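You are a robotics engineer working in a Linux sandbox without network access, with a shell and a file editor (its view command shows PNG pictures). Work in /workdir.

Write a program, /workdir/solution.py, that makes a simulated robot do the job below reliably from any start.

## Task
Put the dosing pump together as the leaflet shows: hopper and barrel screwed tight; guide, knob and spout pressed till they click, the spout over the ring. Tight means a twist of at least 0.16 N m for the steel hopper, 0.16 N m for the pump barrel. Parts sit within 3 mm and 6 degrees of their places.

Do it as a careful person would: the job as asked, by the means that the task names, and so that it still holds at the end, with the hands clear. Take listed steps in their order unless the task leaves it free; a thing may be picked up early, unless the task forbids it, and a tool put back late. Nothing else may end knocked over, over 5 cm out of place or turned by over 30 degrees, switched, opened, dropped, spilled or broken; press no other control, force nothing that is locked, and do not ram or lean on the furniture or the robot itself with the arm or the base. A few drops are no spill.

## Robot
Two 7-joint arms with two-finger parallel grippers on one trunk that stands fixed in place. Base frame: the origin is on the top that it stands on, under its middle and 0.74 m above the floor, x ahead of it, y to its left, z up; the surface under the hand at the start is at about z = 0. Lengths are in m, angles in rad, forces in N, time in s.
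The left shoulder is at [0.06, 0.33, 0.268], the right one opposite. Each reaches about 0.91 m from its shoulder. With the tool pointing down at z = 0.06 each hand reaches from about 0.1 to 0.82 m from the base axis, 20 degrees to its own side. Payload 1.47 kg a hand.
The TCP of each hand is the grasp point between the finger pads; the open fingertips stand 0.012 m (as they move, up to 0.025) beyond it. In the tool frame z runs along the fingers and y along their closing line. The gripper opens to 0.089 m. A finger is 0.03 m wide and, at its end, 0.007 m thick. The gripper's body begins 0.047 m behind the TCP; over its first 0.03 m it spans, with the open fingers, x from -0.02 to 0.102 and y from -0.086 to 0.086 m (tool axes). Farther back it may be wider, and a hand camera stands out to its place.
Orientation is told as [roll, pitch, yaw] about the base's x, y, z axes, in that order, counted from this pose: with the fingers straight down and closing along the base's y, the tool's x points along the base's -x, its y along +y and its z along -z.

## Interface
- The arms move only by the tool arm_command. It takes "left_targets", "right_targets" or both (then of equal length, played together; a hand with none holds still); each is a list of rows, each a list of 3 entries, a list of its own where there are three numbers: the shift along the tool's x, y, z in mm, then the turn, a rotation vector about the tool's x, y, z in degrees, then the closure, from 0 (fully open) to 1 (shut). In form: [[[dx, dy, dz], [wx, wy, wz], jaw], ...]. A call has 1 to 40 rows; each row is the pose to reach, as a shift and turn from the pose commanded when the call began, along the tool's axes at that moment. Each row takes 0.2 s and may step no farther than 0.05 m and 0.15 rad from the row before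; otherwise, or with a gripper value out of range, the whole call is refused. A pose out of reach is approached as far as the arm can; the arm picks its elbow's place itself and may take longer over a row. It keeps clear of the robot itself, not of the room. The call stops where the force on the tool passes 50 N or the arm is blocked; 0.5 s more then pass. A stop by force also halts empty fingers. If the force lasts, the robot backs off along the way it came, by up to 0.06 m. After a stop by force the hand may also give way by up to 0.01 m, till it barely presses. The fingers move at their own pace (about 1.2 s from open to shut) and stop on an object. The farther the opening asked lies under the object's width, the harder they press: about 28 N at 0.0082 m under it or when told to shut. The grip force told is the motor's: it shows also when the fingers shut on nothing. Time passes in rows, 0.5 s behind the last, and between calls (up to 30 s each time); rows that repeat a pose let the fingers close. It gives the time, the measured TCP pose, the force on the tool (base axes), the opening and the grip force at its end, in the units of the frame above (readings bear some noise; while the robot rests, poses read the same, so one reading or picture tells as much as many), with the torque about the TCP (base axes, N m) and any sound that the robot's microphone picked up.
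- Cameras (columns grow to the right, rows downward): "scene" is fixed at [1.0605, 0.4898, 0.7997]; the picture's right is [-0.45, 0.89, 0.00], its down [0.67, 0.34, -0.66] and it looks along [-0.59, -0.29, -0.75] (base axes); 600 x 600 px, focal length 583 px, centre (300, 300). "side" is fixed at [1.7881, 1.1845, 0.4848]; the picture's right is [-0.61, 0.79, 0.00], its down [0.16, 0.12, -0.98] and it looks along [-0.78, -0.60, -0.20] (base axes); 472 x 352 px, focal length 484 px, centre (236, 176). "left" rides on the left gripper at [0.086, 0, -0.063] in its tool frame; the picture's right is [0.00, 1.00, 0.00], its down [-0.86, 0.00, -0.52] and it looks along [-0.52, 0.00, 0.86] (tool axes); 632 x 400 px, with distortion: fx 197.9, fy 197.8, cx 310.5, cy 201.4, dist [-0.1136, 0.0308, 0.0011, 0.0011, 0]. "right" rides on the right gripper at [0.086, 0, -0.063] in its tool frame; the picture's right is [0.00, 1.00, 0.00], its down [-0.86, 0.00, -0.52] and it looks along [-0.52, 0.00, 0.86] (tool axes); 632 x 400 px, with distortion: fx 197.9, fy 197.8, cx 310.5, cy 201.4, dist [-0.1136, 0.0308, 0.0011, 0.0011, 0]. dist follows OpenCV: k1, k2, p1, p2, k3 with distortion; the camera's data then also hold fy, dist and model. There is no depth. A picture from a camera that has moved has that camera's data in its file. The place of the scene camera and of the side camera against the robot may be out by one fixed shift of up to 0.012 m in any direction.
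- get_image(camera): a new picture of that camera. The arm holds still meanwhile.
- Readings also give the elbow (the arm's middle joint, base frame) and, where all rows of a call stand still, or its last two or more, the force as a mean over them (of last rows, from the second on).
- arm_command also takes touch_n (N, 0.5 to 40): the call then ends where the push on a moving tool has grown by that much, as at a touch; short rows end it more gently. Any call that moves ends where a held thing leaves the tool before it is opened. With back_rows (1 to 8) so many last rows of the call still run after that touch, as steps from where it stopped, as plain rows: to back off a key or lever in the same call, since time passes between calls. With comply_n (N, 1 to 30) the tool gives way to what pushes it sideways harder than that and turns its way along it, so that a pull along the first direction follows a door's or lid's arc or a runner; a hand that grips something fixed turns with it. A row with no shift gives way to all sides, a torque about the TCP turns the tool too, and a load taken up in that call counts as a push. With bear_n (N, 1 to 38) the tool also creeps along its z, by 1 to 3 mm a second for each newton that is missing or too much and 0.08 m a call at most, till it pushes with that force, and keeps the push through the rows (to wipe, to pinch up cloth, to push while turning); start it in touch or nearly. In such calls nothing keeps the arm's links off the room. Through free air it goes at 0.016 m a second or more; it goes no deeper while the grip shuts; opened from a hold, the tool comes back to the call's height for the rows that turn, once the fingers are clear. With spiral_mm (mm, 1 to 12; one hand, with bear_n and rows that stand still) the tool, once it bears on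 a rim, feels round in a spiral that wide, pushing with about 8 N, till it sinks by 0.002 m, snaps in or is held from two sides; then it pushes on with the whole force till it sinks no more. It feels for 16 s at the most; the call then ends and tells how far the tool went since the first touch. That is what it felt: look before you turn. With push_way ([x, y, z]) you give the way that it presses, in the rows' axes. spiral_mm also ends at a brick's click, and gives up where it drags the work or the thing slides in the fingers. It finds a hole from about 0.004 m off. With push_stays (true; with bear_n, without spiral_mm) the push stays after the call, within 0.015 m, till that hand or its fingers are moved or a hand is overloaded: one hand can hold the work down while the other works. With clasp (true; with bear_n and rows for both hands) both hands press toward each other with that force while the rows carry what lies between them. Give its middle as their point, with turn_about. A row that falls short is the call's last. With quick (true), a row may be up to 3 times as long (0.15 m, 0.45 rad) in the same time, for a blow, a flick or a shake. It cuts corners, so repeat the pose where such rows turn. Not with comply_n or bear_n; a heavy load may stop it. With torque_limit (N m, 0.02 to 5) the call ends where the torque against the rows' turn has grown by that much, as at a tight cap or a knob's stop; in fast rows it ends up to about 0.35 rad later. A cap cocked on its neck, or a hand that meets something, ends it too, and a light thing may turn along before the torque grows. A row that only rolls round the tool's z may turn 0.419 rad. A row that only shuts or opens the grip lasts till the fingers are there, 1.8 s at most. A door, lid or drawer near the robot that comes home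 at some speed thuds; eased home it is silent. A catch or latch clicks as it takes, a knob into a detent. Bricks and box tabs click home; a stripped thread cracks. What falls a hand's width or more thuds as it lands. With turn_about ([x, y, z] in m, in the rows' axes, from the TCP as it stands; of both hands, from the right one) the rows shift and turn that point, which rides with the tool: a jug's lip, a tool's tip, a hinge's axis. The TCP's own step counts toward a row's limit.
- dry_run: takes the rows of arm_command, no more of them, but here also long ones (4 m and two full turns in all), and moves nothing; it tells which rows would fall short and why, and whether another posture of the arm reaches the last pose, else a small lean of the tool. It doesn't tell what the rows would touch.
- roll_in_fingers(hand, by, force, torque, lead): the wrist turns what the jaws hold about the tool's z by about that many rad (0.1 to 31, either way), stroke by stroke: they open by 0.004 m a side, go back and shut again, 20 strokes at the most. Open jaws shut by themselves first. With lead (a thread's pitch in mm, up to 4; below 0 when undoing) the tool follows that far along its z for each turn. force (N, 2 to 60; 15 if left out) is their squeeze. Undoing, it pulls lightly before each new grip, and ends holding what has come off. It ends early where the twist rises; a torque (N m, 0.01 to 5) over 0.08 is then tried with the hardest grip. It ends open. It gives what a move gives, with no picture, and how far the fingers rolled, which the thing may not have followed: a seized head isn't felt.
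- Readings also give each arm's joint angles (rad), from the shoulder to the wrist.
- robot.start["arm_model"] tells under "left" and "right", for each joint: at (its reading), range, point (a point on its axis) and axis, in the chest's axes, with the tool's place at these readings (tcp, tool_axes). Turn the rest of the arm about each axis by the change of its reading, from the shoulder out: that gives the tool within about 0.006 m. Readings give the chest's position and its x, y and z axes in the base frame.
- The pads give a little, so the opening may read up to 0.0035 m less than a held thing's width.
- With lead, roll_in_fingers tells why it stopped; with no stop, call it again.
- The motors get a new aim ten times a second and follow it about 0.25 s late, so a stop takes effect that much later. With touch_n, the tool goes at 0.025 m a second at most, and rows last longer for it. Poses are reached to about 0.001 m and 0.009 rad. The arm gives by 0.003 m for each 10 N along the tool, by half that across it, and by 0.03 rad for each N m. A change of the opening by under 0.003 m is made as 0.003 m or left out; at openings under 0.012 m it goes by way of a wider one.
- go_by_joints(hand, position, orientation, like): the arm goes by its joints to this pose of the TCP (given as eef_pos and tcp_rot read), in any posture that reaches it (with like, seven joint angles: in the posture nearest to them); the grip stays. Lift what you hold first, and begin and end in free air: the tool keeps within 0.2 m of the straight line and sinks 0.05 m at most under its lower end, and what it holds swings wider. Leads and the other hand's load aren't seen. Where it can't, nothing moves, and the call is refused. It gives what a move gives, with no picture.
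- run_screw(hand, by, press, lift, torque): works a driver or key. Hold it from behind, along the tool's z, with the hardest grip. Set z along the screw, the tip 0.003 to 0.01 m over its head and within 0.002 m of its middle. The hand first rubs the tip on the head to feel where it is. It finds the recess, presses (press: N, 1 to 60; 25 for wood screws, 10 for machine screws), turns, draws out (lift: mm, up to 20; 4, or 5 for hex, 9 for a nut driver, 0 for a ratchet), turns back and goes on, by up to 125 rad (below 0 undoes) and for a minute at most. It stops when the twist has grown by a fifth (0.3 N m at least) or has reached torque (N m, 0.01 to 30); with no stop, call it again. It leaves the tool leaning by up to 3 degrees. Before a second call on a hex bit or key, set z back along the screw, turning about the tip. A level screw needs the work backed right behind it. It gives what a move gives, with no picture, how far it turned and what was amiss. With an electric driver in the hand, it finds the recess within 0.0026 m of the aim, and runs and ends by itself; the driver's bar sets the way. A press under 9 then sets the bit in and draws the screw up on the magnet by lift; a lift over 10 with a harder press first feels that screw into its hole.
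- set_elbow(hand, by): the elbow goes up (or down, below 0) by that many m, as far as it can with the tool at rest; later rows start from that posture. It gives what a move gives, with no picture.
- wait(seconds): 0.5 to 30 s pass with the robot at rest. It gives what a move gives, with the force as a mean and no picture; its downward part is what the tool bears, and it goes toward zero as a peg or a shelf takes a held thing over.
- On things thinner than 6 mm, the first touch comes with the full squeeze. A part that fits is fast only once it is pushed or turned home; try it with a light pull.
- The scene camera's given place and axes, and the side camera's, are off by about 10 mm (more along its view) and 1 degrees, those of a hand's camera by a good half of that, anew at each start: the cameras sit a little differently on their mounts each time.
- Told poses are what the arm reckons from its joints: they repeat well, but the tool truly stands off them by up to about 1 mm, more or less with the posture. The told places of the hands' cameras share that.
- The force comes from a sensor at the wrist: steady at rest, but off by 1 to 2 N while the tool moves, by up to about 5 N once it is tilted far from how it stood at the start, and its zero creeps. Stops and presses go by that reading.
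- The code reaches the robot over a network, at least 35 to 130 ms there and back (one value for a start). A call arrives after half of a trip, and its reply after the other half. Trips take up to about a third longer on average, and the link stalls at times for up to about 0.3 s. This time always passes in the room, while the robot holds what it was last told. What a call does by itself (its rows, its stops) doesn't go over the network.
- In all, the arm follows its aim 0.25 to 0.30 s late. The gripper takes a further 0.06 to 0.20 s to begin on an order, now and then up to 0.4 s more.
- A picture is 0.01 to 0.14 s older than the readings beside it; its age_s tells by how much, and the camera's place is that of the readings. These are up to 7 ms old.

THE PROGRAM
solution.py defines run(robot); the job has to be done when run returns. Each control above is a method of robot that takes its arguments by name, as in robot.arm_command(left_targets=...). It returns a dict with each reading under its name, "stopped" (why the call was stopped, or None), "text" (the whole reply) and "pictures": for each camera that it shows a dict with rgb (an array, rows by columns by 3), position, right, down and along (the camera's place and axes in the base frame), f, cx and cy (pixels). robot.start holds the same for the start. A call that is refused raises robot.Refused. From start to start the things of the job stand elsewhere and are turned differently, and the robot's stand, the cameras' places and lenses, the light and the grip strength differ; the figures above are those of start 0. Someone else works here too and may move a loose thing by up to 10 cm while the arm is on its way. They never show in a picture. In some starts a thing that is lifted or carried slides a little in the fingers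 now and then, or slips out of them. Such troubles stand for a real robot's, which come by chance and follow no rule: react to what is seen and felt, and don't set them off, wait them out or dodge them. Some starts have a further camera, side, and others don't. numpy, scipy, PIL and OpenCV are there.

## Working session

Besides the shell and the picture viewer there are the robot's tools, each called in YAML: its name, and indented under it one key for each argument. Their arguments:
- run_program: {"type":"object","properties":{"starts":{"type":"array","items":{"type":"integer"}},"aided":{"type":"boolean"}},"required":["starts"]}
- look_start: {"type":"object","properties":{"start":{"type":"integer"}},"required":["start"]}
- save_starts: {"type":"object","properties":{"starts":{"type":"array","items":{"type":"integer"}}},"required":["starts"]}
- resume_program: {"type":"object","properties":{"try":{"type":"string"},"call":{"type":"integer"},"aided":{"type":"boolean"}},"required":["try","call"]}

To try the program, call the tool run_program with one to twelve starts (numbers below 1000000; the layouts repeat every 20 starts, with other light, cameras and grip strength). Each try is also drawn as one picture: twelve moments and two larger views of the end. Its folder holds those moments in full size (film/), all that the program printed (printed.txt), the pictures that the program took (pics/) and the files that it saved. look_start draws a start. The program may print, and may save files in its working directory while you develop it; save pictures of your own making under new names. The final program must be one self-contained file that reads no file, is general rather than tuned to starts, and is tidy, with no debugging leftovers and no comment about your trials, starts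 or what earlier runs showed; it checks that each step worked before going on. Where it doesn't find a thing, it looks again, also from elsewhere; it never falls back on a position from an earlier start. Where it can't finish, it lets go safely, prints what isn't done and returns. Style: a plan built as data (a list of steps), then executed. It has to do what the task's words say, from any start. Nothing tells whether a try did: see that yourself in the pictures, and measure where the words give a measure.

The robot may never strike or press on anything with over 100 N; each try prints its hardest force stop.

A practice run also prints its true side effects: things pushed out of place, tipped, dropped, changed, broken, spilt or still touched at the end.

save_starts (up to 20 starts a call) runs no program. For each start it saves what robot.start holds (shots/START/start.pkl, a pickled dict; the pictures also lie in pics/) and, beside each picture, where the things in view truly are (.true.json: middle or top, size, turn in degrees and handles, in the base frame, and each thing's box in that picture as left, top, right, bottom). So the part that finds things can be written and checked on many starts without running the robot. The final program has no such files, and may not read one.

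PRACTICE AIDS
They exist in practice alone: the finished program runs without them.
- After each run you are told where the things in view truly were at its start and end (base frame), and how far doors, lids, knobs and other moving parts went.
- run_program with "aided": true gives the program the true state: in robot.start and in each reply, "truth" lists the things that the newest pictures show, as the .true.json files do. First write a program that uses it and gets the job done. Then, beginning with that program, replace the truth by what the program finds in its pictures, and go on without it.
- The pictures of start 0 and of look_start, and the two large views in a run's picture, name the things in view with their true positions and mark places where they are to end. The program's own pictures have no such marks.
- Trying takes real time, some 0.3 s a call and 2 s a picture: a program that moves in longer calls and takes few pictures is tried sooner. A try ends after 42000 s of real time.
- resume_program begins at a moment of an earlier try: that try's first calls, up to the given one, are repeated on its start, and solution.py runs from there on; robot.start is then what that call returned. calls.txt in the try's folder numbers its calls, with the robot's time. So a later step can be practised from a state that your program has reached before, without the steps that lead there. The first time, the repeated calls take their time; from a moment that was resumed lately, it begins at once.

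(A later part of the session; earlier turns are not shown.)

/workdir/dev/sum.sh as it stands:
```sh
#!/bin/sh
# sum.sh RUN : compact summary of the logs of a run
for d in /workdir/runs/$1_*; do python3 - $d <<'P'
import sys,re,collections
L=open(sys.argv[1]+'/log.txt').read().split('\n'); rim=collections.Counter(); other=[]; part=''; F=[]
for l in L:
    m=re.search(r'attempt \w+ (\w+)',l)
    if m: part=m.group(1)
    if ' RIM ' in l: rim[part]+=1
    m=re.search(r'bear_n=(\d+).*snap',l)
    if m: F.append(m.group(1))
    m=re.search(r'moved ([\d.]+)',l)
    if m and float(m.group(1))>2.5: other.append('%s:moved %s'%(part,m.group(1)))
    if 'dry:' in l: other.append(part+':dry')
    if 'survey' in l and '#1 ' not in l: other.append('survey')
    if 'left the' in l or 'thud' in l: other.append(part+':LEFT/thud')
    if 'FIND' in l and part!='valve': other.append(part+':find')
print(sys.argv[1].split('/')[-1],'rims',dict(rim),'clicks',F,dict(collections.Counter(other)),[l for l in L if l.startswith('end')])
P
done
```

run_program:
  starts: [65,75,76,77,78,79,80,81,82,83]
  aided: true

```text
start 65: the program ran to its end; ended at 626 s after 354 calls; force stops 0; side effects: none; picture: runs/055_start65/film.png
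truly, at the start (base frame, m): dosing pump base middle [0.503, 0.235, 0.045], turned -111.0 degrees; inlet valve middle [0.737, 0.29, 0.018], turned -179.0 degrees; pump piston middle [0.329, 0.157, 0.056], turned -177.0 degrees; hopper lid middle [0.818, 0.277, 0.018], turned -179.0 degrees; steel hopper middle [0.815, 0.172, 0.053], turned -179.0 degrees; pump barrel middle [0.249, 0.153, 0.042], turned -177.0 degrees; rod guide middle [0.328, 0.222, 0.012], turned -177.0 degrees; piston knob middle [0.325, 0.289, 0.016], turned -177.0 degrees; filling spout middle [0.248, 0.281, 0.052], turned -177.0 degrees; dosing pump leaflet middle [0.473, -0.084, 0.133], turned 178.0 degrees; washed pump tray middle [0.286, 0.215, 0.02], turned -177.0 degrees
truly, at the end (base frame, m): dosing pump base middle [0.503, 0.235, 0.045], turned -111.0 degrees; inlet valve middle [0.544, 0.286, 0.092], turned -175.0 degrees; pump piston middle [0.52, 0.221, 0.13], turned 103.0 degrees; hopper lid middle [0.544, 0.286, 0.183], turned -180.0 degrees; steel hopper middle [0.544, 0.286, 0.127], turned -163.0 degrees; pump barrel middle [0.519, 0.22, 0.116], turned 122.0 degrees; rod guide middle [0.519, 0.22, 0.152], turned 116.0 degrees; piston knob middle [0.52, 0.221, 0.186], turned 81.0 degrees; filling spout middle [0.477, 0.174, 0.091], turned -111.0 degrees; washed pump tray middle [0.286, 0.215, 0.02], turned -177.0 degrees; dosing pump leaflet middle [0.473, -0.084, 0.133], turned 178.0 degrees; washed hopper tray middle [0.784, 0.226, 0.006], turned -179.0 degrees

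start 75: the program ran to its end; ended at 682 s after 384 calls; force stops 0; side effects: none; picture: runs/055_start75/film.png
truly, at the start (base frame, m): dosing pump base middle [0.495, 0.245, 0.045], turned 55.0 degrees; inlet valve middle [0.74, 0.298, 0.018], turned -173.0 degrees; pump piston middle [0.325, 0.17, 0.056], turned 180.0 degrees; hopper lid middle [0.822, 0.293, 0.018], turned -173.0 degrees; steel hopper middle [0.829, 0.188, 0.053], turned -173.0 degrees; pump barrel middle [0.245, 0.17, 0.042], turned 180.0 degrees; rod guide middle [0.327, 0.235, 0.012], turned 180.0 degrees; piston knob middle [0.327, 0.302, 0.016], turned 180.0 degrees; filling spout middle [0.25, 0.298, 0.052], turned 180.0 degrees; dosing pump leaflet middle [0.46, -0.045, 0.133], turned -170.0 degrees; washed pump tray middle [0.285, 0.23, 0.02], turned 180.0 degrees
truly, at the end (base frame, m): dosing pump base middle [0.495, 0.245, 0.045], turned 55.0 degrees; inlet valve middle [0.444, 0.205, 0.092], turned 173.0 degrees; pump piston middle [0.484, 0.263, 0.13], turned -95.0 degrees; hopper lid middle [0.443, 0.206, 0.183], turned 172.0 degrees; steel hopper middle [0.443, 0.206, 0.127], turned -171.0 degrees; pump barrel middle [0.484, 0.263, 0.116], turned -74.0 degrees; rod guide middle [0.484, 0.263, 0.152], turned -72.0 degrees; piston knob middle [0.484, 0.263, 0.186], turned -119.0 degrees; filling spout middle [0.535, 0.297, 0.091], turned 55.0 degrees; washed pump tray middle [0.285, 0.23, 0.02], turned 180.0 degrees; dosing pump leaflet middle [0.46, -0.045, 0.133], turned -170.0 degrees; washed hopper tray middle [0.793, 0.239, 0.006], turned -173.0 degrees

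start 76: the program ran to its end; ended at 807 s after 455 calls; force stops 0; side effects: none; picture: runs/055_start76/film.png
truly, at the start (base frame, m): dosing pump base middle [0.556, 0.172, 0.045], turned 86.0 degrees; inlet valve middle [0.722, 0.334, 0.018], turned -175.0 degrees; pump piston middle [0.325, 0.17, 0.056], turned 180.0 degrees; hopper lid middle [0.803, 0.326, 0.018], turned -175.0 degrees; steel hopper middle [0.806, 0.221, 0.053], turned -175.0 degrees; pump barrel middle [0.245, 0.17, 0.042], turned 180.0 degrees; rod guide middle [0.327, 0.235, 0.012], turned 180.0 degrees; piston knob middle [0.327, 0.302, 0.016], turned 180.0 degrees; filling spout middle [0.25, 0.298, 0.052], turned -180.0 degrees; dosing pump leaflet middle [0.446, -0.068, 0.133], turned -173.0 degrees; washed pump tray middle [0.285, 0.23, 0.02], turned 180.0 degrees
truly, at the end (base frame, m): dosing pump base middle [0.555, 0.171, 0.045], turned 85.0 degrees; inlet valve middle [0.531, 0.111, 0.092], turned 52.0 degrees; pump piston middle [0.536, 0.181, 0.13], turned -60.0 degrees; hopper lid middle [0.531, 0.111, 0.183], turned 160.0 degrees; steel hopper middle [0.53, 0.111, 0.127], turned 179.0 degrees; pump barrel middle [0.536, 0.181, 0.116], turned -43.0 degrees; rod guide middle [0.536, 0.181, 0.152], turned -43.0 degrees; piston knob middle [0.536, 0.181, 0.186], turned -83.0 degrees; filling spout middle [0.563, 0.238, 0.091], turned 87.0 degrees; washed pump tray middle [0.285, 0.23, 0.02], turned 180.0 degrees; dosing pump leaflet middle [0.446, -0.068, 0.133], turned -173.0 degrees; washed hopper tray middle [0.772, 0.273, 0.006], turned -175.0 degrees
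inlet valve: the inlet valve is not where it was

start 77: the program ran to its end; ended at 680 s after 374 calls; force stops 0; side effects: none; picture: runs/055_start77/film.png
truly, at the start (base frame, m): dosing pump base middle [0.528, 0.245, 0.045], turned 87.0 degrees; inlet valve middle [0.695, 0.304, 0.018], turned -155.0 degrees; pump piston middle [0.325, 0.17, 0.056], turned 180.0 degrees; hopper lid middle [0.774, 0.324, 0.018], turned -155.0 degrees; steel hopper middle [0.814, 0.227, 0.053], turned -155.0 degrees; pump barrel middle [0.245, 0.17, 0.042], turned 180.0 degrees; rod guide middle [0.327, 0.235, 0.012], turned 180.0 degrees; piston knob middle [0.327, 0.302, 0.016], turned 180.0 degrees; filling spout middle [0.25, 0.298, 0.052], turned -180.0 degrees; dosing pump leaflet middle [0.526, -0.082, 0.133], turned 177.0 degrees; washed pump tray middle [0.285, 0.23, 0.02], turned 180.0 degrees
truly, at the end (base frame, m): dosing pump base middle [0.528, 0.245, 0.045], turned 87.0 degrees; inlet valve middle [0.505, 0.183, 0.092], turned -169.0 degrees; pump piston middle [0.508, 0.254, 0.13], turned -62.0 degrees; hopper lid middle [0.505, 0.183, 0.183], turned -173.0 degrees; steel hopper middle [0.504, 0.184, 0.127], turned -158.0 degrees; pump barrel middle [0.508, 0.254, 0.116], turned -42.0 degrees; rod guide middle [0.508, 0.254, 0.152], turned -39.0 degrees; piston knob middle [0.508, 0.254, 0.186], turned -87.0 degrees; filling spout middle [0.534, 0.311, 0.091], turned 87.0 degrees; washed pump tray middle [0.285, 0.23, 0.02], turned -180.0 degrees; washed hopper tray middle [0.763, 0.264, 0.006], turned -155.0 degrees; dosing pump leaflet middle [0.526, -0.082, 0.133], turned 177.0 degrees

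start 78: the program ran to its end; ended at 802 s after 460 calls; force stops 0; side effects: none; picture: runs/055_start78/film.png
truly, at the start (base frame, m): dosing pump base middle [0.48, 0.183, 0.045], turned 91.0 degrees; inlet valve middle [0.674, 0.301, 0.018], turned -172.0 degrees; pump piston middle [0.325, 0.17, 0.056], turned 180.0 degrees; hopper lid middle [0.755, 0.297, 0.018], turned -172.0 degrees; steel hopper middle [0.764, 0.192, 0.053], turned -172.0 degrees; pump barrel middle [0.245, 0.17, 0.042], turned 180.0 degrees; rod guide middle [0.327, 0.235, 0.012], turned 180.0 degrees; piston knob middle [0.327, 0.302, 0.016], turned 180.0 degrees; filling spout middle [0.25, 0.298, 0.052], turned 180.0 degrees; dosing pump leaflet middle [0.461, -0.098, 0.133], turned 166.0 degrees; washed pump tray middle [0.285, 0.23, 0.02], turned 180.0 degrees
truly, at the end (base frame, m): dosing pump base middle [0.48, 0.183, 0.045], turned 91.0 degrees; inlet valve middle [0.462, 0.12, 0.092], turned 163.0 degrees; pump piston middle [0.46, 0.19, 0.13], turned -32.0 degrees; hopper lid middle [0.461, 0.12, 0.183], turned 163.0 degrees; steel hopper middle [0.461, 0.121, 0.127], turned 178.0 degrees; pump barrel middle [0.46, 0.191, 0.116], turned -37.0 degrees; rod guide middle [0.46, 0.191, 0.152], turned -35.0 degrees; piston knob middle [0.46, 0.19, 0.186], turned -96.0 degrees; filling spout middle [0.482, 0.249, 0.091], turned 91.0 degrees; washed pump tray middle [0.285, 0.23, 0.02], turned -180.0 degrees; dosing pump leaflet middle [0.461, -0.098, 0.133], turned 166.0 degrees; washed hopper tray middle [0.727, 0.243, 0.006], turned -172.0 degrees

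start 79: the program ran to its end; ended at 635 s after 346 calls; force stops 0; side effects: none; picture: runs/055_start79/film.png
truly, at the start (base frame, m): dosing pump base middle [0.537, 0.191, 0.045], turned 67.0 degrees; inlet valve middle [0.697, 0.301, 0.018], turned -168.0 degrees; pump piston middle [0.325, 0.17, 0.056], turned 180.0 degrees; hopper lid middle [0.779, 0.302, 0.018], turned -168.0 degrees; steel hopper middle [0.795, 0.198, 0.053], turned -168.0 degrees; pump barrel middle [0.245, 0.17, 0.042], turned 180.0 degrees; rod guide middle [0.327, 0.235, 0.012], turned 180.0 degrees; piston knob middle [0.327, 0.302, 0.016], turned 180.0 degrees; filling spout middle [0.25, 0.298, 0.052], turned -180.0 degrees; dosing pump leaflet middle [0.541, -0.104, 0.133], turned 163.0 degrees; washed pump tray middle [0.285, 0.23, 0.02], turned 180.0 degrees
truly, at the end (base frame, m): dosing pump base middle [0.537, 0.191, 0.045], turned 67.0 degrees; inlet valve middle [0.494, 0.141, 0.092], turned 169.0 degrees; pump piston middle [0.521, 0.206, 0.13], turned -82.0 degrees; hopper lid middle [0.493, 0.142, 0.183], turned 170.0 degrees; steel hopper middle [0.494, 0.142, 0.127], turned -174.0 degrees; pump barrel middle [0.521, 0.206, 0.116], turned -62.0 degrees; rod guide middle [0.521, 0.206, 0.152], turned -59.0 degrees; piston knob middle [0.521, 0.206, 0.186], turned -108.0 degrees; filling spout middle [0.565, 0.251, 0.091], turned 67.0 degrees; washed pump tray middle [0.285, 0.23, 0.02], turned -180.0 degrees; washed hopper tray middle [0.755, 0.246, 0.006], turned -168.0 degrees; dosing pump leaflet middle [0.541, -0.104, 0.133], turned 163.0 degrees

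start 80: the program ran to its end; ended at 395 s after 144 calls; force stops 0; side effects: none; picture: runs/055_start80/film.png
truly, at the start (base frame, m): dosing pump base middle [0.517, 0.175, 0.045], turned 13.0 degrees; inlet valve middle [0.754, 0.334, 0.018], turned 174.0 degrees; pump piston middle [0.325, 0.17, 0.056], turned 180.0 degrees; hopper lid middle [0.832, 0.311, 0.018], turned 174.0 degrees; steel hopper middle [0.816, 0.207, 0.053], turned 174.0 degrees; pump barrel middle [0.245, 0.17, 0.042], turned 180.0 degrees; rod guide middle [0.327, 0.235, 0.012], turned 180.0 degrees; piston knob middle [0.327, 0.302, 0.016], turned 180.0 degrees; filling spout middle [0.25, 0.298, 0.052], turned 180.0 degrees; dosing pump leaflet middle [0.645, -0.049, 0.133], turned 170.0 degrees; washed pump tray middle [0.285, 0.23, 0.02], turned 180.0 degrees
truly, at the end (base frame, m): dosing pump base middle [0.517, 0.175, 0.045], turned 13.0 degrees; inlet valve middle [0.798, 0.249, 0.018], turned -43.0 degrees; pump piston middle [0.325, 0.17, 0.056], turned 180.0 degrees; hopper lid middle [0.832, 0.311, 0.018], turned 174.0 degrees; steel hopper middle [0.818, 0.208, 0.053], turned 167.0 degrees; pump barrel middle [0.245, 0.17, 0.042], turned 180.0 degrees; rod guide middle [0.327, 0.235, 0.012], turned 180.0 degrees; piston knob middle [0.327, 0.302, 0.016], turned 180.0 degrees; filling spout middle [0.25, 0.298, 0.052], turned 180.0 degrees; washed hopper tray middle [0.792, 0.265, 0.006], turned 174.0 degrees; dosing pump leaflet middle [0.645, -0.049, 0.133], turned 170.0 degrees; face cloth middle [1.016, 0.054, 0.018], its own corners [[1.104, -0.044, 0.016], [1.105, 0.145, 0.007], [0.953, 0.154, 0.007], [0.926, -0.044, 0.011]],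 39% lying open; face cloth tray middle [1.015, 0.055, 0.02], turned 180.0 degrees
inlet valve: the inlet valve is not where it was
inlet valve: the inlet valve is not where it was
inlet valve: the hand has no room or no reach for it
inlet valve: the inlet valve is not where it was
inlet valve: the hand has no room or no reach for it
inlet valve: the arm stopped short (out of reach)
Not done: inlet valve, steel hopper, hopper lid, pump barrel, pump piston, rod guide, piston knob, filling spout (the arm stopped short (out of reach))

start 81: the program ran to its end; ended at 693 s after 413 calls; force stops 0; side effects: none; picture: runs/055_start81/film.png
truly, at the start (base frame, m): dosing pump base middle [0.491, 0.206, 0.045], turned -104.0 degrees; inlet valve middle [0.713, 0.305, 0.018], turned 170.0 degrees; pump piston middle [0.325, 0.17, 0.056], turned 180.0 degrees; hopper lid middle [0.789, 0.276, 0.018], turned 170.0 degrees; steel hopper middle [0.766, 0.174, 0.053], turned 170.0 degrees; pump barrel middle [0.245, 0.17, 0.042], turned 180.0 degrees; rod guide middle [0.327, 0.235, 0.012], turned 180.0 degrees; piston knob middle [0.327, 0.302, 0.016], turned 180.0 degrees; filling spout middle [0.25, 0.298, 0.052], turned -180.0 degrees; dosing pump leaflet middle [0.525, -0.097, 0.133], turned 171.0 degrees; washed pump tray middle [0.285, 0.23, 0.02], turned 180.0 degrees
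truly, at the end (base frame, m): dosing pump base middle [0.49, 0.206, 0.045], turned -104.0 degrees; inlet valve middle [0.525, 0.261, 0.092], turned 162.0 degrees; pump piston middle [0.508, 0.193, 0.13], turned 107.0 degrees; hopper lid middle [0.525, 0.262, 0.183], turned 165.0 degrees; steel hopper middle [0.525, 0.261, 0.127], turned -177.0 degrees; pump barrel middle [0.508, 0.193, 0.116], turned 126.0 degrees; rod guide middle [0.508, 0.193, 0.152], turned 130.0 degrees; piston knob middle [0.508, 0.193, 0.186], turned 83.0 degrees; filling spout middle [0.471, 0.143, 0.091], turned -104.0 degrees; dosing pump leaflet middle [0.525, -0.097, 0.133], turned 171.0 degrees; washed pump tray middle [0.285, 0.23, 0.02], turned -180.0 degrees; washed hopper tray middle [0.746, 0.233, 0.006], turned 170.0 degrees

start 82: the program ran to its end; ended at 646 s after 375 calls; force stops 0; side effects: none; picture: runs/055_start82/film.png
truly, at the start (base frame, m): dosing pump base middle [0.506, 0.285, 0.045], turned 144.0 degrees; inlet valve middle [0.712, 0.292, 0.018], turned -178.0 degrees; pump piston middle [0.325, 0.17, 0.056], turned 180.0 degrees; hopper lid middle [0.793, 0.28, 0.018], turned -178.0 degrees; steel hopper middle [0.792, 0.175, 0.053], turned -178.0 degrees; pump barrel middle [0.245, 0.17, 0.042], turned 180.0 degrees; rod guide middle [0.327, 0.235, 0.012], turned 180.0 degrees; piston knob middle [0.327, 0.302, 0.016], turned 180.0 degrees; filling spout middle [0.25, 0.298, 0.052], turned 180.0 degrees; dosing pump leaflet middle [0.414, -0.06, 0.133], turned 174.0 degrees; washed pump tray middle [0.285, 0.23, 0.02], turned 180.0 degrees
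truly, at the end (base frame, m): dosing pump base middle [0.506, 0.285, 0.045], turned 144.0 degrees; inlet valve middle [0.546, 0.232, 0.092], turned 176.0 degrees; pump piston middle [0.488, 0.273, 0.13], turned -4.0 degrees; hopper lid middle [0.545, 0.232, 0.183], turned 175.0 degrees; steel hopper middle [0.545, 0.233, 0.127], turned -167.0 degrees; pump barrel middle [0.488, 0.273, 0.116], turned 15.0 degrees; rod guide middle [0.488, 0.273, 0.152], turned 18.0 degrees; piston knob middle [0.488, 0.273, 0.186], turned -75.0 degrees; filling spout middle [0.453, 0.326, 0.091], turned 146.0 degrees; washed pump tray middle [0.285, 0.23, 0.02], turned -180.0 degrees; dosing pump leaflet middle [0.414, -0.06, 0.133], turned 174.0 degrees

start 83: the program ran to its end; ended at 709 s after 396 calls; force stops 0; side effects: none; picture: runs/055_start83/film.png
truly, at the start (base frame, m): dosing pump base middle [0.539, 0.261, 0.045], turned 80.0 degrees; inlet valve middle [0.732, 0.305, 0.018], turned 168.0 degrees; pump piston middle [0.325, 0.17, 0.056], turned 180.0 degrees; hopper lid middle [0.807, 0.274, 0.018], turned 168.0 degrees; steel hopper middle [0.78, 0.172, 0.053], turned 168.0 degrees; pump barrel middle [0.245, 0.17, 0.042], turned 180.0 degrees; rod guide middle [0.327, 0.235, 0.012], turned 180.0 degrees; piston knob middle [0.327, 0.302, 0.016], turned 180.0 degrees; filling spout middle [0.25, 0.298, 0.052], turned -180.0 degrees; dosing pump leaflet middle [0.616, -0.08, 0.133], turned 170.0 degrees; washed pump tray middle [0.285, 0.23, 0.02], turned 180.0 degrees; washed hopper tray middle [0.762, 0.232, 0.006], turned 168.0 degrees
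truly, at the end (base frame, m): dosing pump base middle [0.538, 0.261, 0.045], turned 80.0 degrees; inlet valve middle [0.508, 0.203, 0.092], turned 154.0 degrees; pump piston middle [0.52, 0.272, 0.13], turned -68.0 degrees; hopper lid middle [0.508, 0.204, 0.183], turned 157.0 degrees; steel hopper middle [0.508, 0.203, 0.127], turned 175.0 degrees; pump barrel middle [0.52, 0.272, 0.116], turned -50.0 degrees; rod guide middle [0.52, 0.272, 0.152], turned -46.0 degrees; piston knob middle [0.52, 0.272, 0.186], turned -94.0 degrees; filling spout middle [0.552, 0.326, 0.091], turned 81.0 degrees; washed pump tray middle [0.285, 0.23, 0.02], turned 180.0 degrees; washed hopper tray middle [0.762, 0.232, 0.006], turned 168.0 degrees
```

```bash
cd /workdir; cat runs/055_start80/log.txt | head -150; ls runs/055_start80; dev/sum.sh 055
```

```text
#1 attempt inlet valve
#1 survey 
     FIND [753.4, 334.5, 4.0] y-0.0 lean 0 share 0.64
     FIND [815.1, 207.4, 4.0] y0.0 lean 0 share 0.65
     FIND [831.1, 311.5, 4.0] y0.0 lean 0 share 0.57
     FIND [245.0, 169.9, 4.0] y0.0 lean 0 share 0.55
     FIND [324.9, 170.2, 4.0] y-0.0 lean 0 share 0.63
     FIND [326.9, 235.1, 4.0] y0.0 lean 0 share 0.81
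     FIND [327.0, 301.9, 4.0] y0.0 lean 0 share 0.71
     FIND [250.3, 274.7, 24.5] y179.9 lean 0 share 0.65
     FIND [516.4, 175.1, 0.0] y13.4 lean 0 share 0.61
  mount [0.5, -3.7, -1.7, -7.3, -2.2, -15.7]
     FIND [753.7, 334.3, 4.0] y-0.0 lean 0 share 0.64
     FIND [815.3, 207.1, 4.0] y0.0 lean 0 share 0.66
     FIND [831.4, 311.2, 4.0] y0.0 lean 0 share 0.57
     FIND [244.5, 170.0, 4.0] y-0.0 lean 0 share 0.55
     FIND [324.8, 170.2, 4.0] y-0.0 lean 0 share 0.64
     FIND [326.8, 235.2, 4.0] y0.0 lean 0 share 0.83
     FIND [327.1, 302.1, 4.0] y0.0 lean 0 share 0.71
     FIND [250.1, 275.0, 24.5] y179.7 lean 0 share 0.65
     FIND [516.4, 175.0, 0.0] y13.4 lean 0 share 0.62
  mount [0.5, -3.7, -1.7, -7.3, -2.2, -15.7]
     follow 9 [753.7, 334.3, 4.0] y-0.0 share 0.64
     follow 9 [815.3, 207.1, 4.0] y0.0 share 0.66
     follow 9 [831.4, 311.2, 4.0] y0.0 share 0.57
     follow 9 [244.5, 170.0, 4.0] y-0.0 share 0.55
     follow 9 [324.8, 170.2, 4.0] y-0.0 share 0.64
     follow 9 [326.8, 235.2, 4.0] y0.0 share 0.83
     follow 9 [327.1, 302.1, 4.0] y0.0 share 0.71
     follow 9 [250.1, 275.0, 24.5] y179.7 share 0.65
     follow 9 [516.4, 175.0, 0.0] y13.4 share 0.62
    grip tilt 0.00 None world 0.00 w13 rest 0.00 swivel 0.00
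    elbow [0.26, 0.36, 0.49] [-0.23, 0.55, 0.29, 1.53, -0.17, 1.08, 0.11]
     follow 1 [753.5, 334.2, 4.0] y-0.0 share 0.39
     FIND [753.4, 334.2, 4.0] y0.0 lean 0 share 0.38
    spot inlet valve pic 10 moved 0.2 TRUE [754.0, 334.0] y174.0 t0 z[4.0, 32.0]
     follow 1 [754.2, 333.5, 4.0] y-0.0 share 0.08
     FIND [797.4, 248.7, 4.0] y0.0 lean 0 share 0.48
PRINT inlet valve: the inlet valve is not where it was
#25 recover 
#26 attempt inlet valve
#26 survey 
     follow 9 [815.5, 207.0, 4.0] y0.0 share 0.67
     follow 9 [831.9, 311.0, 4.0] y0.0 share 0.54
     follow 9 [244.9, 169.9, 4.0] y-0.0 share 0.53
     follow 9 [324.9, 170.1, 4.0] y-0.0 share 0.65
     follow 9 [327.1, 235.1, 4.0] y0.0 share 0.81
     follow 9 [327.0, 301.8, 4.0] y0.0 share 0.66
     follow 9 [250.2, 274.6, 24.5] y-179.4 share 0.63
     follow 9 [516.3, 175.2, 0.0] y13.4 share 0.56
     rise 0.0 share 0.18 TRUE [798.0, 249.0] y-43.0 t0 z[4.0, 32.0]
     FIND [797.2, 249.3, 4.2] y0.0 lean 0 share 0.60
     FIND [791.0, 250.4, 13.8] y-97.3 lean 103 share 0.40
    FALLEN ([797.2, 249.3, 18.2], 0) TRUE [798.0, 249.0] y-43.0 t0 z[4.0, 32.0]
    grip tilt 0.55 None world 0.55 w13 rest 0.00 swivel -1.00
    elbow [0.31, 0.4, 0.42] [-0.35, 0.86, 0.46, 1.21, 0.21, 0.92, -1.3]
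     follow 1 [796.8, 248.7, 4.2] y0.0 share 0.34
     FIND [796.7, 248.7, 3.3] y0.0 lean 0 share 0.34
    spot inlet valve pic 21 moved 0.8 TRUE [798.0, 249.0] y-43.0 t0 z[4.0, 32.0]
     follow 1 [797.6, 249.9, 4.2] y0.0 share 0.18
     FIND [866.0, 294.6, 3.3] y-0.0 lean 0 share 0.22
PRINT inlet valve: the inlet valve is not where it was
#51 recover 
#52 attempt inlet valve
#52 survey 
     follow 9 [815.6, 207.1, 4.0] y0.0 share 0.68
     follow 9 [832.1, 311.1, 4.0] y0.0 share 0.60
     follow 9 [244.3, 169.9, 4.0] y-0.0 share 0.55
     follow 9 [324.6, 170.0, 4.0] y-0.0 share 0.65
     follow 9 [326.9, 235.2, 4.0] y0.0 share 0.79
     follow 9 [327.0, 302.0, 4.0] y0.0 share 0.67
     follow 9 [250.2, 274.9, 24.5] y179.8 share 0.62
     follow 9 [516.4, 175.0, 0.0] y13.4 share 0.62
     rise 1.9 share 0.17 TRUE [798.0, 249.0] y-43.0 t0 z[4.0, 32.0]
     FIND [798.5, 249.4, 2.9] y-0.0 lean 0 share 0.67
     FIND [790.6, 251.8, 12.1] y-105.9 lean 86 share 0.34
    FALLEN ([798.5, 249.4, 16.9], 0) TRUE [798.0, 249.0] y-43.0 t0 z[4.0, 32.0]
PRINT inlet valve: the hand has no room or no reach for it
#71 recover 
#72 attempt inlet valve
#72 survey 
     follow 9 [815.1, 207.0, 4.0] y0.0 share 0.71
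     follow 9 [831.6, 310.9, 4.0] y0.0 share 0.57
     follow 9 [244.6, 169.8, 4.0] y-0.0 share 0.52
     follow 9 [324.9, 169.7, 4.0] y-0.0 share 0.62
     follow 9 [327.0, 234.9, 4.0] y0.0 share 0.81
     follow 9 [326.8, 301.8, 4.0] y0.0 share 0.68
     follow 9 [250.0, 274.8, 24.5] y-179.7 share 0.63
     follow 9 [516.3, 174.9, 0.0] y13.4 share 0.59
     rise -2.7 share 0.23 TRUE [798.0, 249.0] y-43.0 t0 z[4.0, 32.0]
     FIND [797.0, 249.4, 4.1] y0.0 lean 0 share 0.65
     FIND [791.2, 249.5, 14.2] y-94.9 lean 102 share 0.39
    FALLEN ([797.0, 249.4, 18.1], 0) TRUE [798.0, 249.0] y-43.0 t0 z[4.0, 32.0]
    grip tilt 0.55 None world 0.55 w13 rest 0.00 swivel -1.00
    elbow [0.31, 0.35, 0.43] [-0.08, 0.82, 0.01, 1.19, 0.61, 1.0, -1.48]
     follow 1 [796.9, 249.4, 4.1] y0.0 share 0.46
    spot inlet valve pic 41 moved 0.2 TRUE [798.0, 249.0] y-43.0 t0 z[4.0, 32.0]
     follow 1 [796.6, 248.8, 4.1] y0.0 share 0.15
     FIND [866.5, 292.3, 3.3] y-0.0 lean 0 share 0.23
PRINT inlet valve: the inlet valve is not where it was
#97 recover 
#98 attempt inlet valve
#98 survey 
     follow 9 [815.2, 207.7, 4.0] y0.0 share 0.65
     follow 9 [831.6, 310.8, 4.0] y0.0 share 0.56
     follow 9 [244.1, 169.9, 4.0] y-0.0 share 0.56
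     follow 9 [324.3, 170.1, 4.0] y-0.0 share 0.62
     follow 9 [326.7, 235.1, 4.0] y0.0 share 0.82
     follow 9 [326.8, 302.0, 4.0] y0.0 share 0.71
     follow 9 [249.9, 275.1, 24.5] y-179.9 share 0.63
     follow 9 [516.3, 174.9, 0.0] y13.4 share 0.61
     rise 1.7 share 0.19 TRUE [798.0, 249.0] y-43.0 t0 z[4.0, 32.0]
     FIND [797.5, 248.9, 3.8] y0.0 lean 0 share 0.66
     FIND [789.6, 251.1, 13.2] y-105.6 lean 87 share 0.37
    FALLEN ([797.5, 248.9, 17.8], 0) TRUE [798.0, 249.0] y-43.0 t0 z[4.0, 32.0]
PRINT inlet valve: the hand has no room or no reach for it
#117 recover 
#118 attempt inlet valve
#118 survey 
     follow 9 [815.5, 207.8, 4.0] y0.0 share 0.70
     follow 9 [831.9, 311.1, 4.0] y0.0 share 0.56
     follow 9 [244.7, 169.8, 4.0] y-0.0 share 0.53
     follow 9 [325.0, 169.8, 4.0] y-0.0 share 0.65
     follow 9 [327.1, 234.9, 4.0] y0.0 share 0.83
     follow 9 [327.0, 301.8, 4.0] y0.0 share 0.70
     follow 9 [250.1, 274.7, 24.5] y-179.8 share 0.65
     follow 9 [516.4, 175.0, 0.0] y13.4 share 0.61
     rise -2.6 share 0.21 TRUE [798.0, 249.0] y-43.0 t0 z[4.0, 32.0]
     FIND [797.1, 249.2, 4.6] y0.0 lean 0 share 0.68
     FIND [791.0, 249.8, 13.0] y-96.8 lean 100 share 0.42
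    FALLEN ([797.1, 249.2, 18.6], 0) TRUE [798.0, 249.0] y-43.0 t0 z[4.0, 32.0]
    grip tilt 0.55 None world 0.55 w13 rest 0.00 swivel -1.00
    elbow [0.31, 0.31, 0.42] [0.14, 0.86, -0.36, 1.15, 0.89, 1.12, -1.58]
     follow 1 [798.4, 248.6, 4.6] y0.0 share 0.44
    spot inlet valve pic 61 moved 1.4 TRUE [798.0, 249.0] y-43.0 t0 z[4.0, 32.0]
PRINT inlet valve: the arm stopped short (out of reach)
#142 recover 
   #143 t393  p [799.0, 250.6, 131.9] rot [0.04, 0.55, 2.04] F [0.4, -0.4, -0.6] Tz 0.00 w34.8  w 3 (left hand): the held thing left  
PRINT Not done: inlet valve, steel hopper, hopper lid, pump barrel, pump piston, rod guide, piston knob, filling spout (the arm stopped short (out of reach))
#143 withdraw 
end calls 144 t 394.8 cpu 306
calls.txt
film
film.png
log.txt
pics
printed.txt
solution.py
055_start65 rims {} clicks ['18', '25', '18'] {'hopper:find': 1} ['end calls 354 t 625.7 cpu 71']
055_start75 rims {'spout': 4} clicks ['31', '38', '18'] {'hopper:find': 1, 'piston:find': 1} ['end calls 384 t 681.6 cpu 73']
055_start76 rims {'hopper': 10, 'knob': 3} clicks ['31', '18', '10'] {'survey': 1, 'hopper:find': 1, 'barrel:find': 1, 'piston:find': 2, 'guide:find': 1} ['end calls 455 t 807.3 cpu 138']
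055_start77 rims {'guide': 1, 'knob': 1} clicks ['31', '18', '25'] {'hopper:find': 1, 'piston:moved 5.5': 1, 'piston:moved 5.1': 1, 'piston:find': 1} ['end calls 374 t 680.0 cpu 74']
055_start78 rims {'guide': 3, 'knob': 1, 'spout': 13} clicks ['31', '25', '25'] {} ['end calls 460 t 802.0 cpu 80']
055_start79 rims {} clicks ['25', '25', '25'] {'hopper:find': 1, 'piston:find': 1} ['end calls 346 t 635.2 cpu 72']
055_start80 rims {} clicks [] {'survey': 5} ['end calls 144 t 394.8 cpu 306']
055_start81 rims {'spout': 6} clicks ['38', '38', '25'] {} ['end calls 413 t 693.2 cpu 73']
055_start82 rims {'barrel': 1, 'piston': 1} clicks ['18', '18', '18'] {} ['end calls 375 t 646.5 cpu 71']
055_start83 rims {'guide': 1, 'spout': 1} clicks ['31', '25', '10'] {'hopper:find': 1, 'piston:find': 1} ['end calls 396 t 709.2 cpu 76']
```

```bash
cd /workdir; wc -l src/*; cat src/a_head.py
```

```text
  191 src/a_head.py
  406 src/b_sight.py
   91 src/b_zeyes.py
  230 src/c_arm.py
  621 src/d_task.py
   78 src/z_dev.py
 1617 total
"""Assembles the dosing pump with the left hand, guided by that hand's camera.

PLAN lists the leaflet's steps. For each one the part is found by fitting its outline to pictures, carried to its
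seat, lowered by touch, screwed or pressed where the leaflet says so, and checked by sight. A step that goes wrong
is taken up again from a fresh look.
"""
from copy import copy
from dataclasses import dataclass, replace
from itertools import combinations, cycle, pairwise, product
from operator import itemgetter

import cv2
import numpy as np
from scipy.optimize import least_squares
from scipy.spatial.transform import Rotation

PI = np.pi
UP = np.array([0.0, 0.0, 1.0])

# The robot. Lengths are in m, angles in rad, forces in N.
SHOULDER = np.array([0.06, 0.33, 0.268])
TOOL_DOWN = np.diag([-1.0, 1.0, -1.0])
FULL_OPENING = 0.089
FINGER_REACH = 0.025  # how far the fingertips may stand beyond the TCP
CAMERA_PLACE = np.array([0.086, 0.0, -0.063])
RIGHT_HAND_REST = (0.33, -0.40, 0.45)
HIGH_PLACE = np.array([0.45, 0.33, 0.42])  # where the left hand is free to turn over ...
EASY_POSTURE = [0.0, -0.3, 0.0, 1.7, 0.0, 1.4, 0.0]  # ... into these joint angles

# Seeing.
MOUNT_SPREAD = np.array([0.004, 0.004, 0.008, 0.012, 0.012, 0.012])  # how far the camera may sit off its told place
SIGHT = 0.42                         # the distance up to which the camera shows a part well
GLIMPSED, SEEN, SURE, PLAIN = 0.24, 0.32, 0.42, 0.50  # shares of an outline that lie on edges of the picture
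WORK_AREA = (0.12, 0.04, 0.92, 0.46)  # least x and y, greatest x and y
LEAFLET_FOOT, LEAFLET_SLOPE = 0.10, 0.7  # it keeps to y < foot - slope * z
VIEWPOINTS = [  # x, y, z, swivel of the wrist, tilt
    (0.40, 0.30, 0.27, 2.0, 0.3), (0.30, 0.22, 0.22, 0.6, 0.2), (0.44, 0.22, 0.22, 0.0, 0.3),
    (0.66, 0.27, 0.20, 0.0, 0.4), (0.66, 0.22, 0.20, -1.2, 0.3), (0.54, 0.22, 0.20, -2.6, 0.0),
    (0.52, 0.20, 0.20, -1.4, 0.0), (0.55, 0.22, 0.20, 0.0, 0.0), (0.50, 0.24, 0.20, 1.4, 0.0)]

# The pump. Seats are given in the frame of its base plate.
PUMP = "pump base"
HOPPER_SEAT = (-0.062, 0.020)
BARREL_SEAT = (0.008, 0.020)
SPOUT_SEAT = (0.066, 0.020)
TRAY_FLOOR, SPOUT_HOLDER = 0.004, 0.0245  # heights at which the parts stand at first
OVER_LOOSE_PARTS, OVER_THE_PUMP = 0.125, 0.225
RELEASE = 0.010  # how far the fingers open to come off a part
THREAD_PITCH = 0.003
TIGHT = 0.22  # N m, with a margin over the 0.16 asked for
ATTEMPTS = 6
PECKS = 32    # tries at finding the way into a seat ...
FEELERS = [(0.0009 * (i + j % 2 / 2), 0.0008 * j)  # ... on this honeycomb, along the pads and across them
           for i in range(-7, 8) for j in range(-4, 5)]
SAGS = (0.10, -0.22, 0.31, -0.19)  # after a round in vain: how much more the spout is taken to sag in the fingers
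TILTS = np.arange(-0.55, 1.21, 0.05)  # at which the hand can work near the table


@dataclass(frozen=True)
class Grip:
    """A way to put the fingers on a part."""
    width: float          # between the fingers
    opening: float        # of the fingers on their way in
    pad: float            # height over the part's foot at which the pads meet it
    depth: float = 0.0    # distance of that point from the fingertips
    tilt: float = 0.0     # of the hand, when the part is upright
    facing: float = None  # the hand's yaw against a part that isn't round or that lies on its side
    aside: float = 0.0    # how far off the pads' middle the part sits, toward their lower corner
    rest: float = 0.0     # the lean at which the hand sets the part down

    def may_swivel(self, place):
        return self.facing is None or place.lean > 3

    def pose(self, place, yaw):
        """The hand's pose on a part at a place, at or near a yaw."""
        if not self.may_swivel(place):
            yaw += wrap(place.yaw + self.facing - yaw)
        tilt = self.tilt + place.lean * np.sin(self.facing or 0.0)
        pad = np.array([-self.aside, 0, fingertip(self.width) - self.depth])
        return Pose.putting(pad, place.world(self.pad * UP), yaw, tilt)

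    def tilted(self, tilt, aside=0.0, facing=None):
        """With the hand at a tilt, and so much higher that the fingertips' lower corners keep off a flange."""
        return replace(self, tilt=tilt, aside=aside, facing=facing, pad=self.pad + (0.013 - aside) * abs(np.sin(tilt)))

    def from_above(self):
        return [self] + [self.tilted(tilt, 0.008) for tilt in (0.25, 0.4, 0.55)]

    def from_behind(self, tilts, skews=(0.0,)):
        """With the hand leaning away from the spout's tube, its camera on either side."""
        return [self.tilted(side * tilt, facing=side * PI / 2 - skew)
                for side in (1, -1) for tilt in tilts for skew in skews]


@dataclass(frozen=True)
class Step:
    """One panel of the leaflet: a part, where it goes, how to hold it and how it is fixed."""
    part: str
    seat: tuple
    entry: float           # height of the part's foot where it first meets its seat
    loose: float           # ... where it comes to rest
    home: float            # ... once it is fixed
    grips: list            # to carry it by
    screwed: bool = False
    presses: list = ()     # the grips that press it till it clicks
    slack: float = 0.0     # allowance for a slide in the fingers, where the camera can't measure that
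    gauged: bool = False   # whether a longer slide is measured by touch
    heft: float = np.inf   # a greater load means that its holder comes along

    @property
    def width(self):
        return self.grips[0].width

    @property
    def is_round(self):
        return self.grips[0].facing is None


PLAN = [
    Step("inlet valve", HOPPER_SEAT, 0.090, 0.078, 0.078, Grip(0.013, 0.035, 0.018, 0.0075).from_above(),
         slack=0.006, gauged=True),
    Step("steel hopper", HOPPER_SEAT, 0.106, 0.084, 0.078, Grip(0.059, 0.089, 0.078, 0.012).from_above(), screwed=True),
    Step("hopper lid", HOPPER_SEAT, 0.176, 0.1695, 0.1695, Grip(0.018, 0.044, 0.0185, 0.006).from_above()),
    Step("pump barrel", BARREL_SEAT, 0.090, 0.084, 0.078, Grip(0.0316, 0.055, 0.067, 0.009).from_above(), screwed=True),
    Step("pump piston", BARREL_SEAT, 0.153, 0.078, 0.078, Grip(0.010, 0.035, 0.092, 0.012).from_above(), slack=0.012),
    Step("rod guide", BARREL_SEAT, 0.182, 0.146, 0.145, Grip(0.039, 0.060, 0.008, 0.006).from_above(),
         presses=[Grip(0.017, 0.017, 0.021)]),
    Step("piston knob", BARREL_SEAT, 0.182, 0.175, 0.174, Grip(0.030, 0.052, 0.018, 0.014).from_above(),
         presses=[Grip(0.0, 0.0, 0.030)]),
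    Step("filling spout", SPOUT_SEAT, 0.078, 0.065, 0.064,
         Grip(0.019, 0.040, 0.0202, 0.003).from_behind((0.46, 0.54, 0.62, 0.7), (0.0, 0.15, 0.3)),
         presses=Grip(0.0064, 0.016, 0.0340).from_behind((0.52, 0.58)), slack=0.003, heft=1.6),
]


class Trouble(Exception):
    """A move or a check went wrong; the step may be tried again."""


def wrap(angle):
    return (angle + PI) % (2 * PI) - PI


def turn(*vector):
    return Rotation.from_rotvec(vector).as_matrix()


def level(angle):
    return np.array([np.cos(angle), np.sin(angle), 0.0])


def at_height(point, z):
    return np.array([point[0], point[1], z])


@dataclass(frozen=True)
class Place:
    """Where a thing is: the middle of its foot, and its axes."""
    foot: np.ndarray
    axes: np.ndarray

    @property
    def yaw(self):
        return np.arctan2(self.axes[1, 0], self.axes[0, 0])

    @property
    def lean(self):
        return np.arctan2(np.hypot(*self.axes[:2, 2]), self.axes[2, 2])

    @property
    def is_lying(self):
        return np.sin(self.lean) > 0.5

    @property
    def surroundings(self):
        return *self.foot[:2] - 0.12, *self.foot[:2] + 0.12

    def world(self, points):
        return self.foot + points @ self.axes.T

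    def local(self, points):
        return (points - self.foot) @ self.axes

    def moved(self, x=0.0, y=0.0, yaw=0.0, z=0.0, lean=0.0):
        return Place(self.foot + [x, y, z], turn(0, 0, yaw) @ self.axes @ turn(-lean, 0, 0))


def standing(foot, yaw=0.0, lean=0.0):
    return Place(np.array(foot, float), np.eye(3)).moved(yaw=yaw, lean=lean)
```

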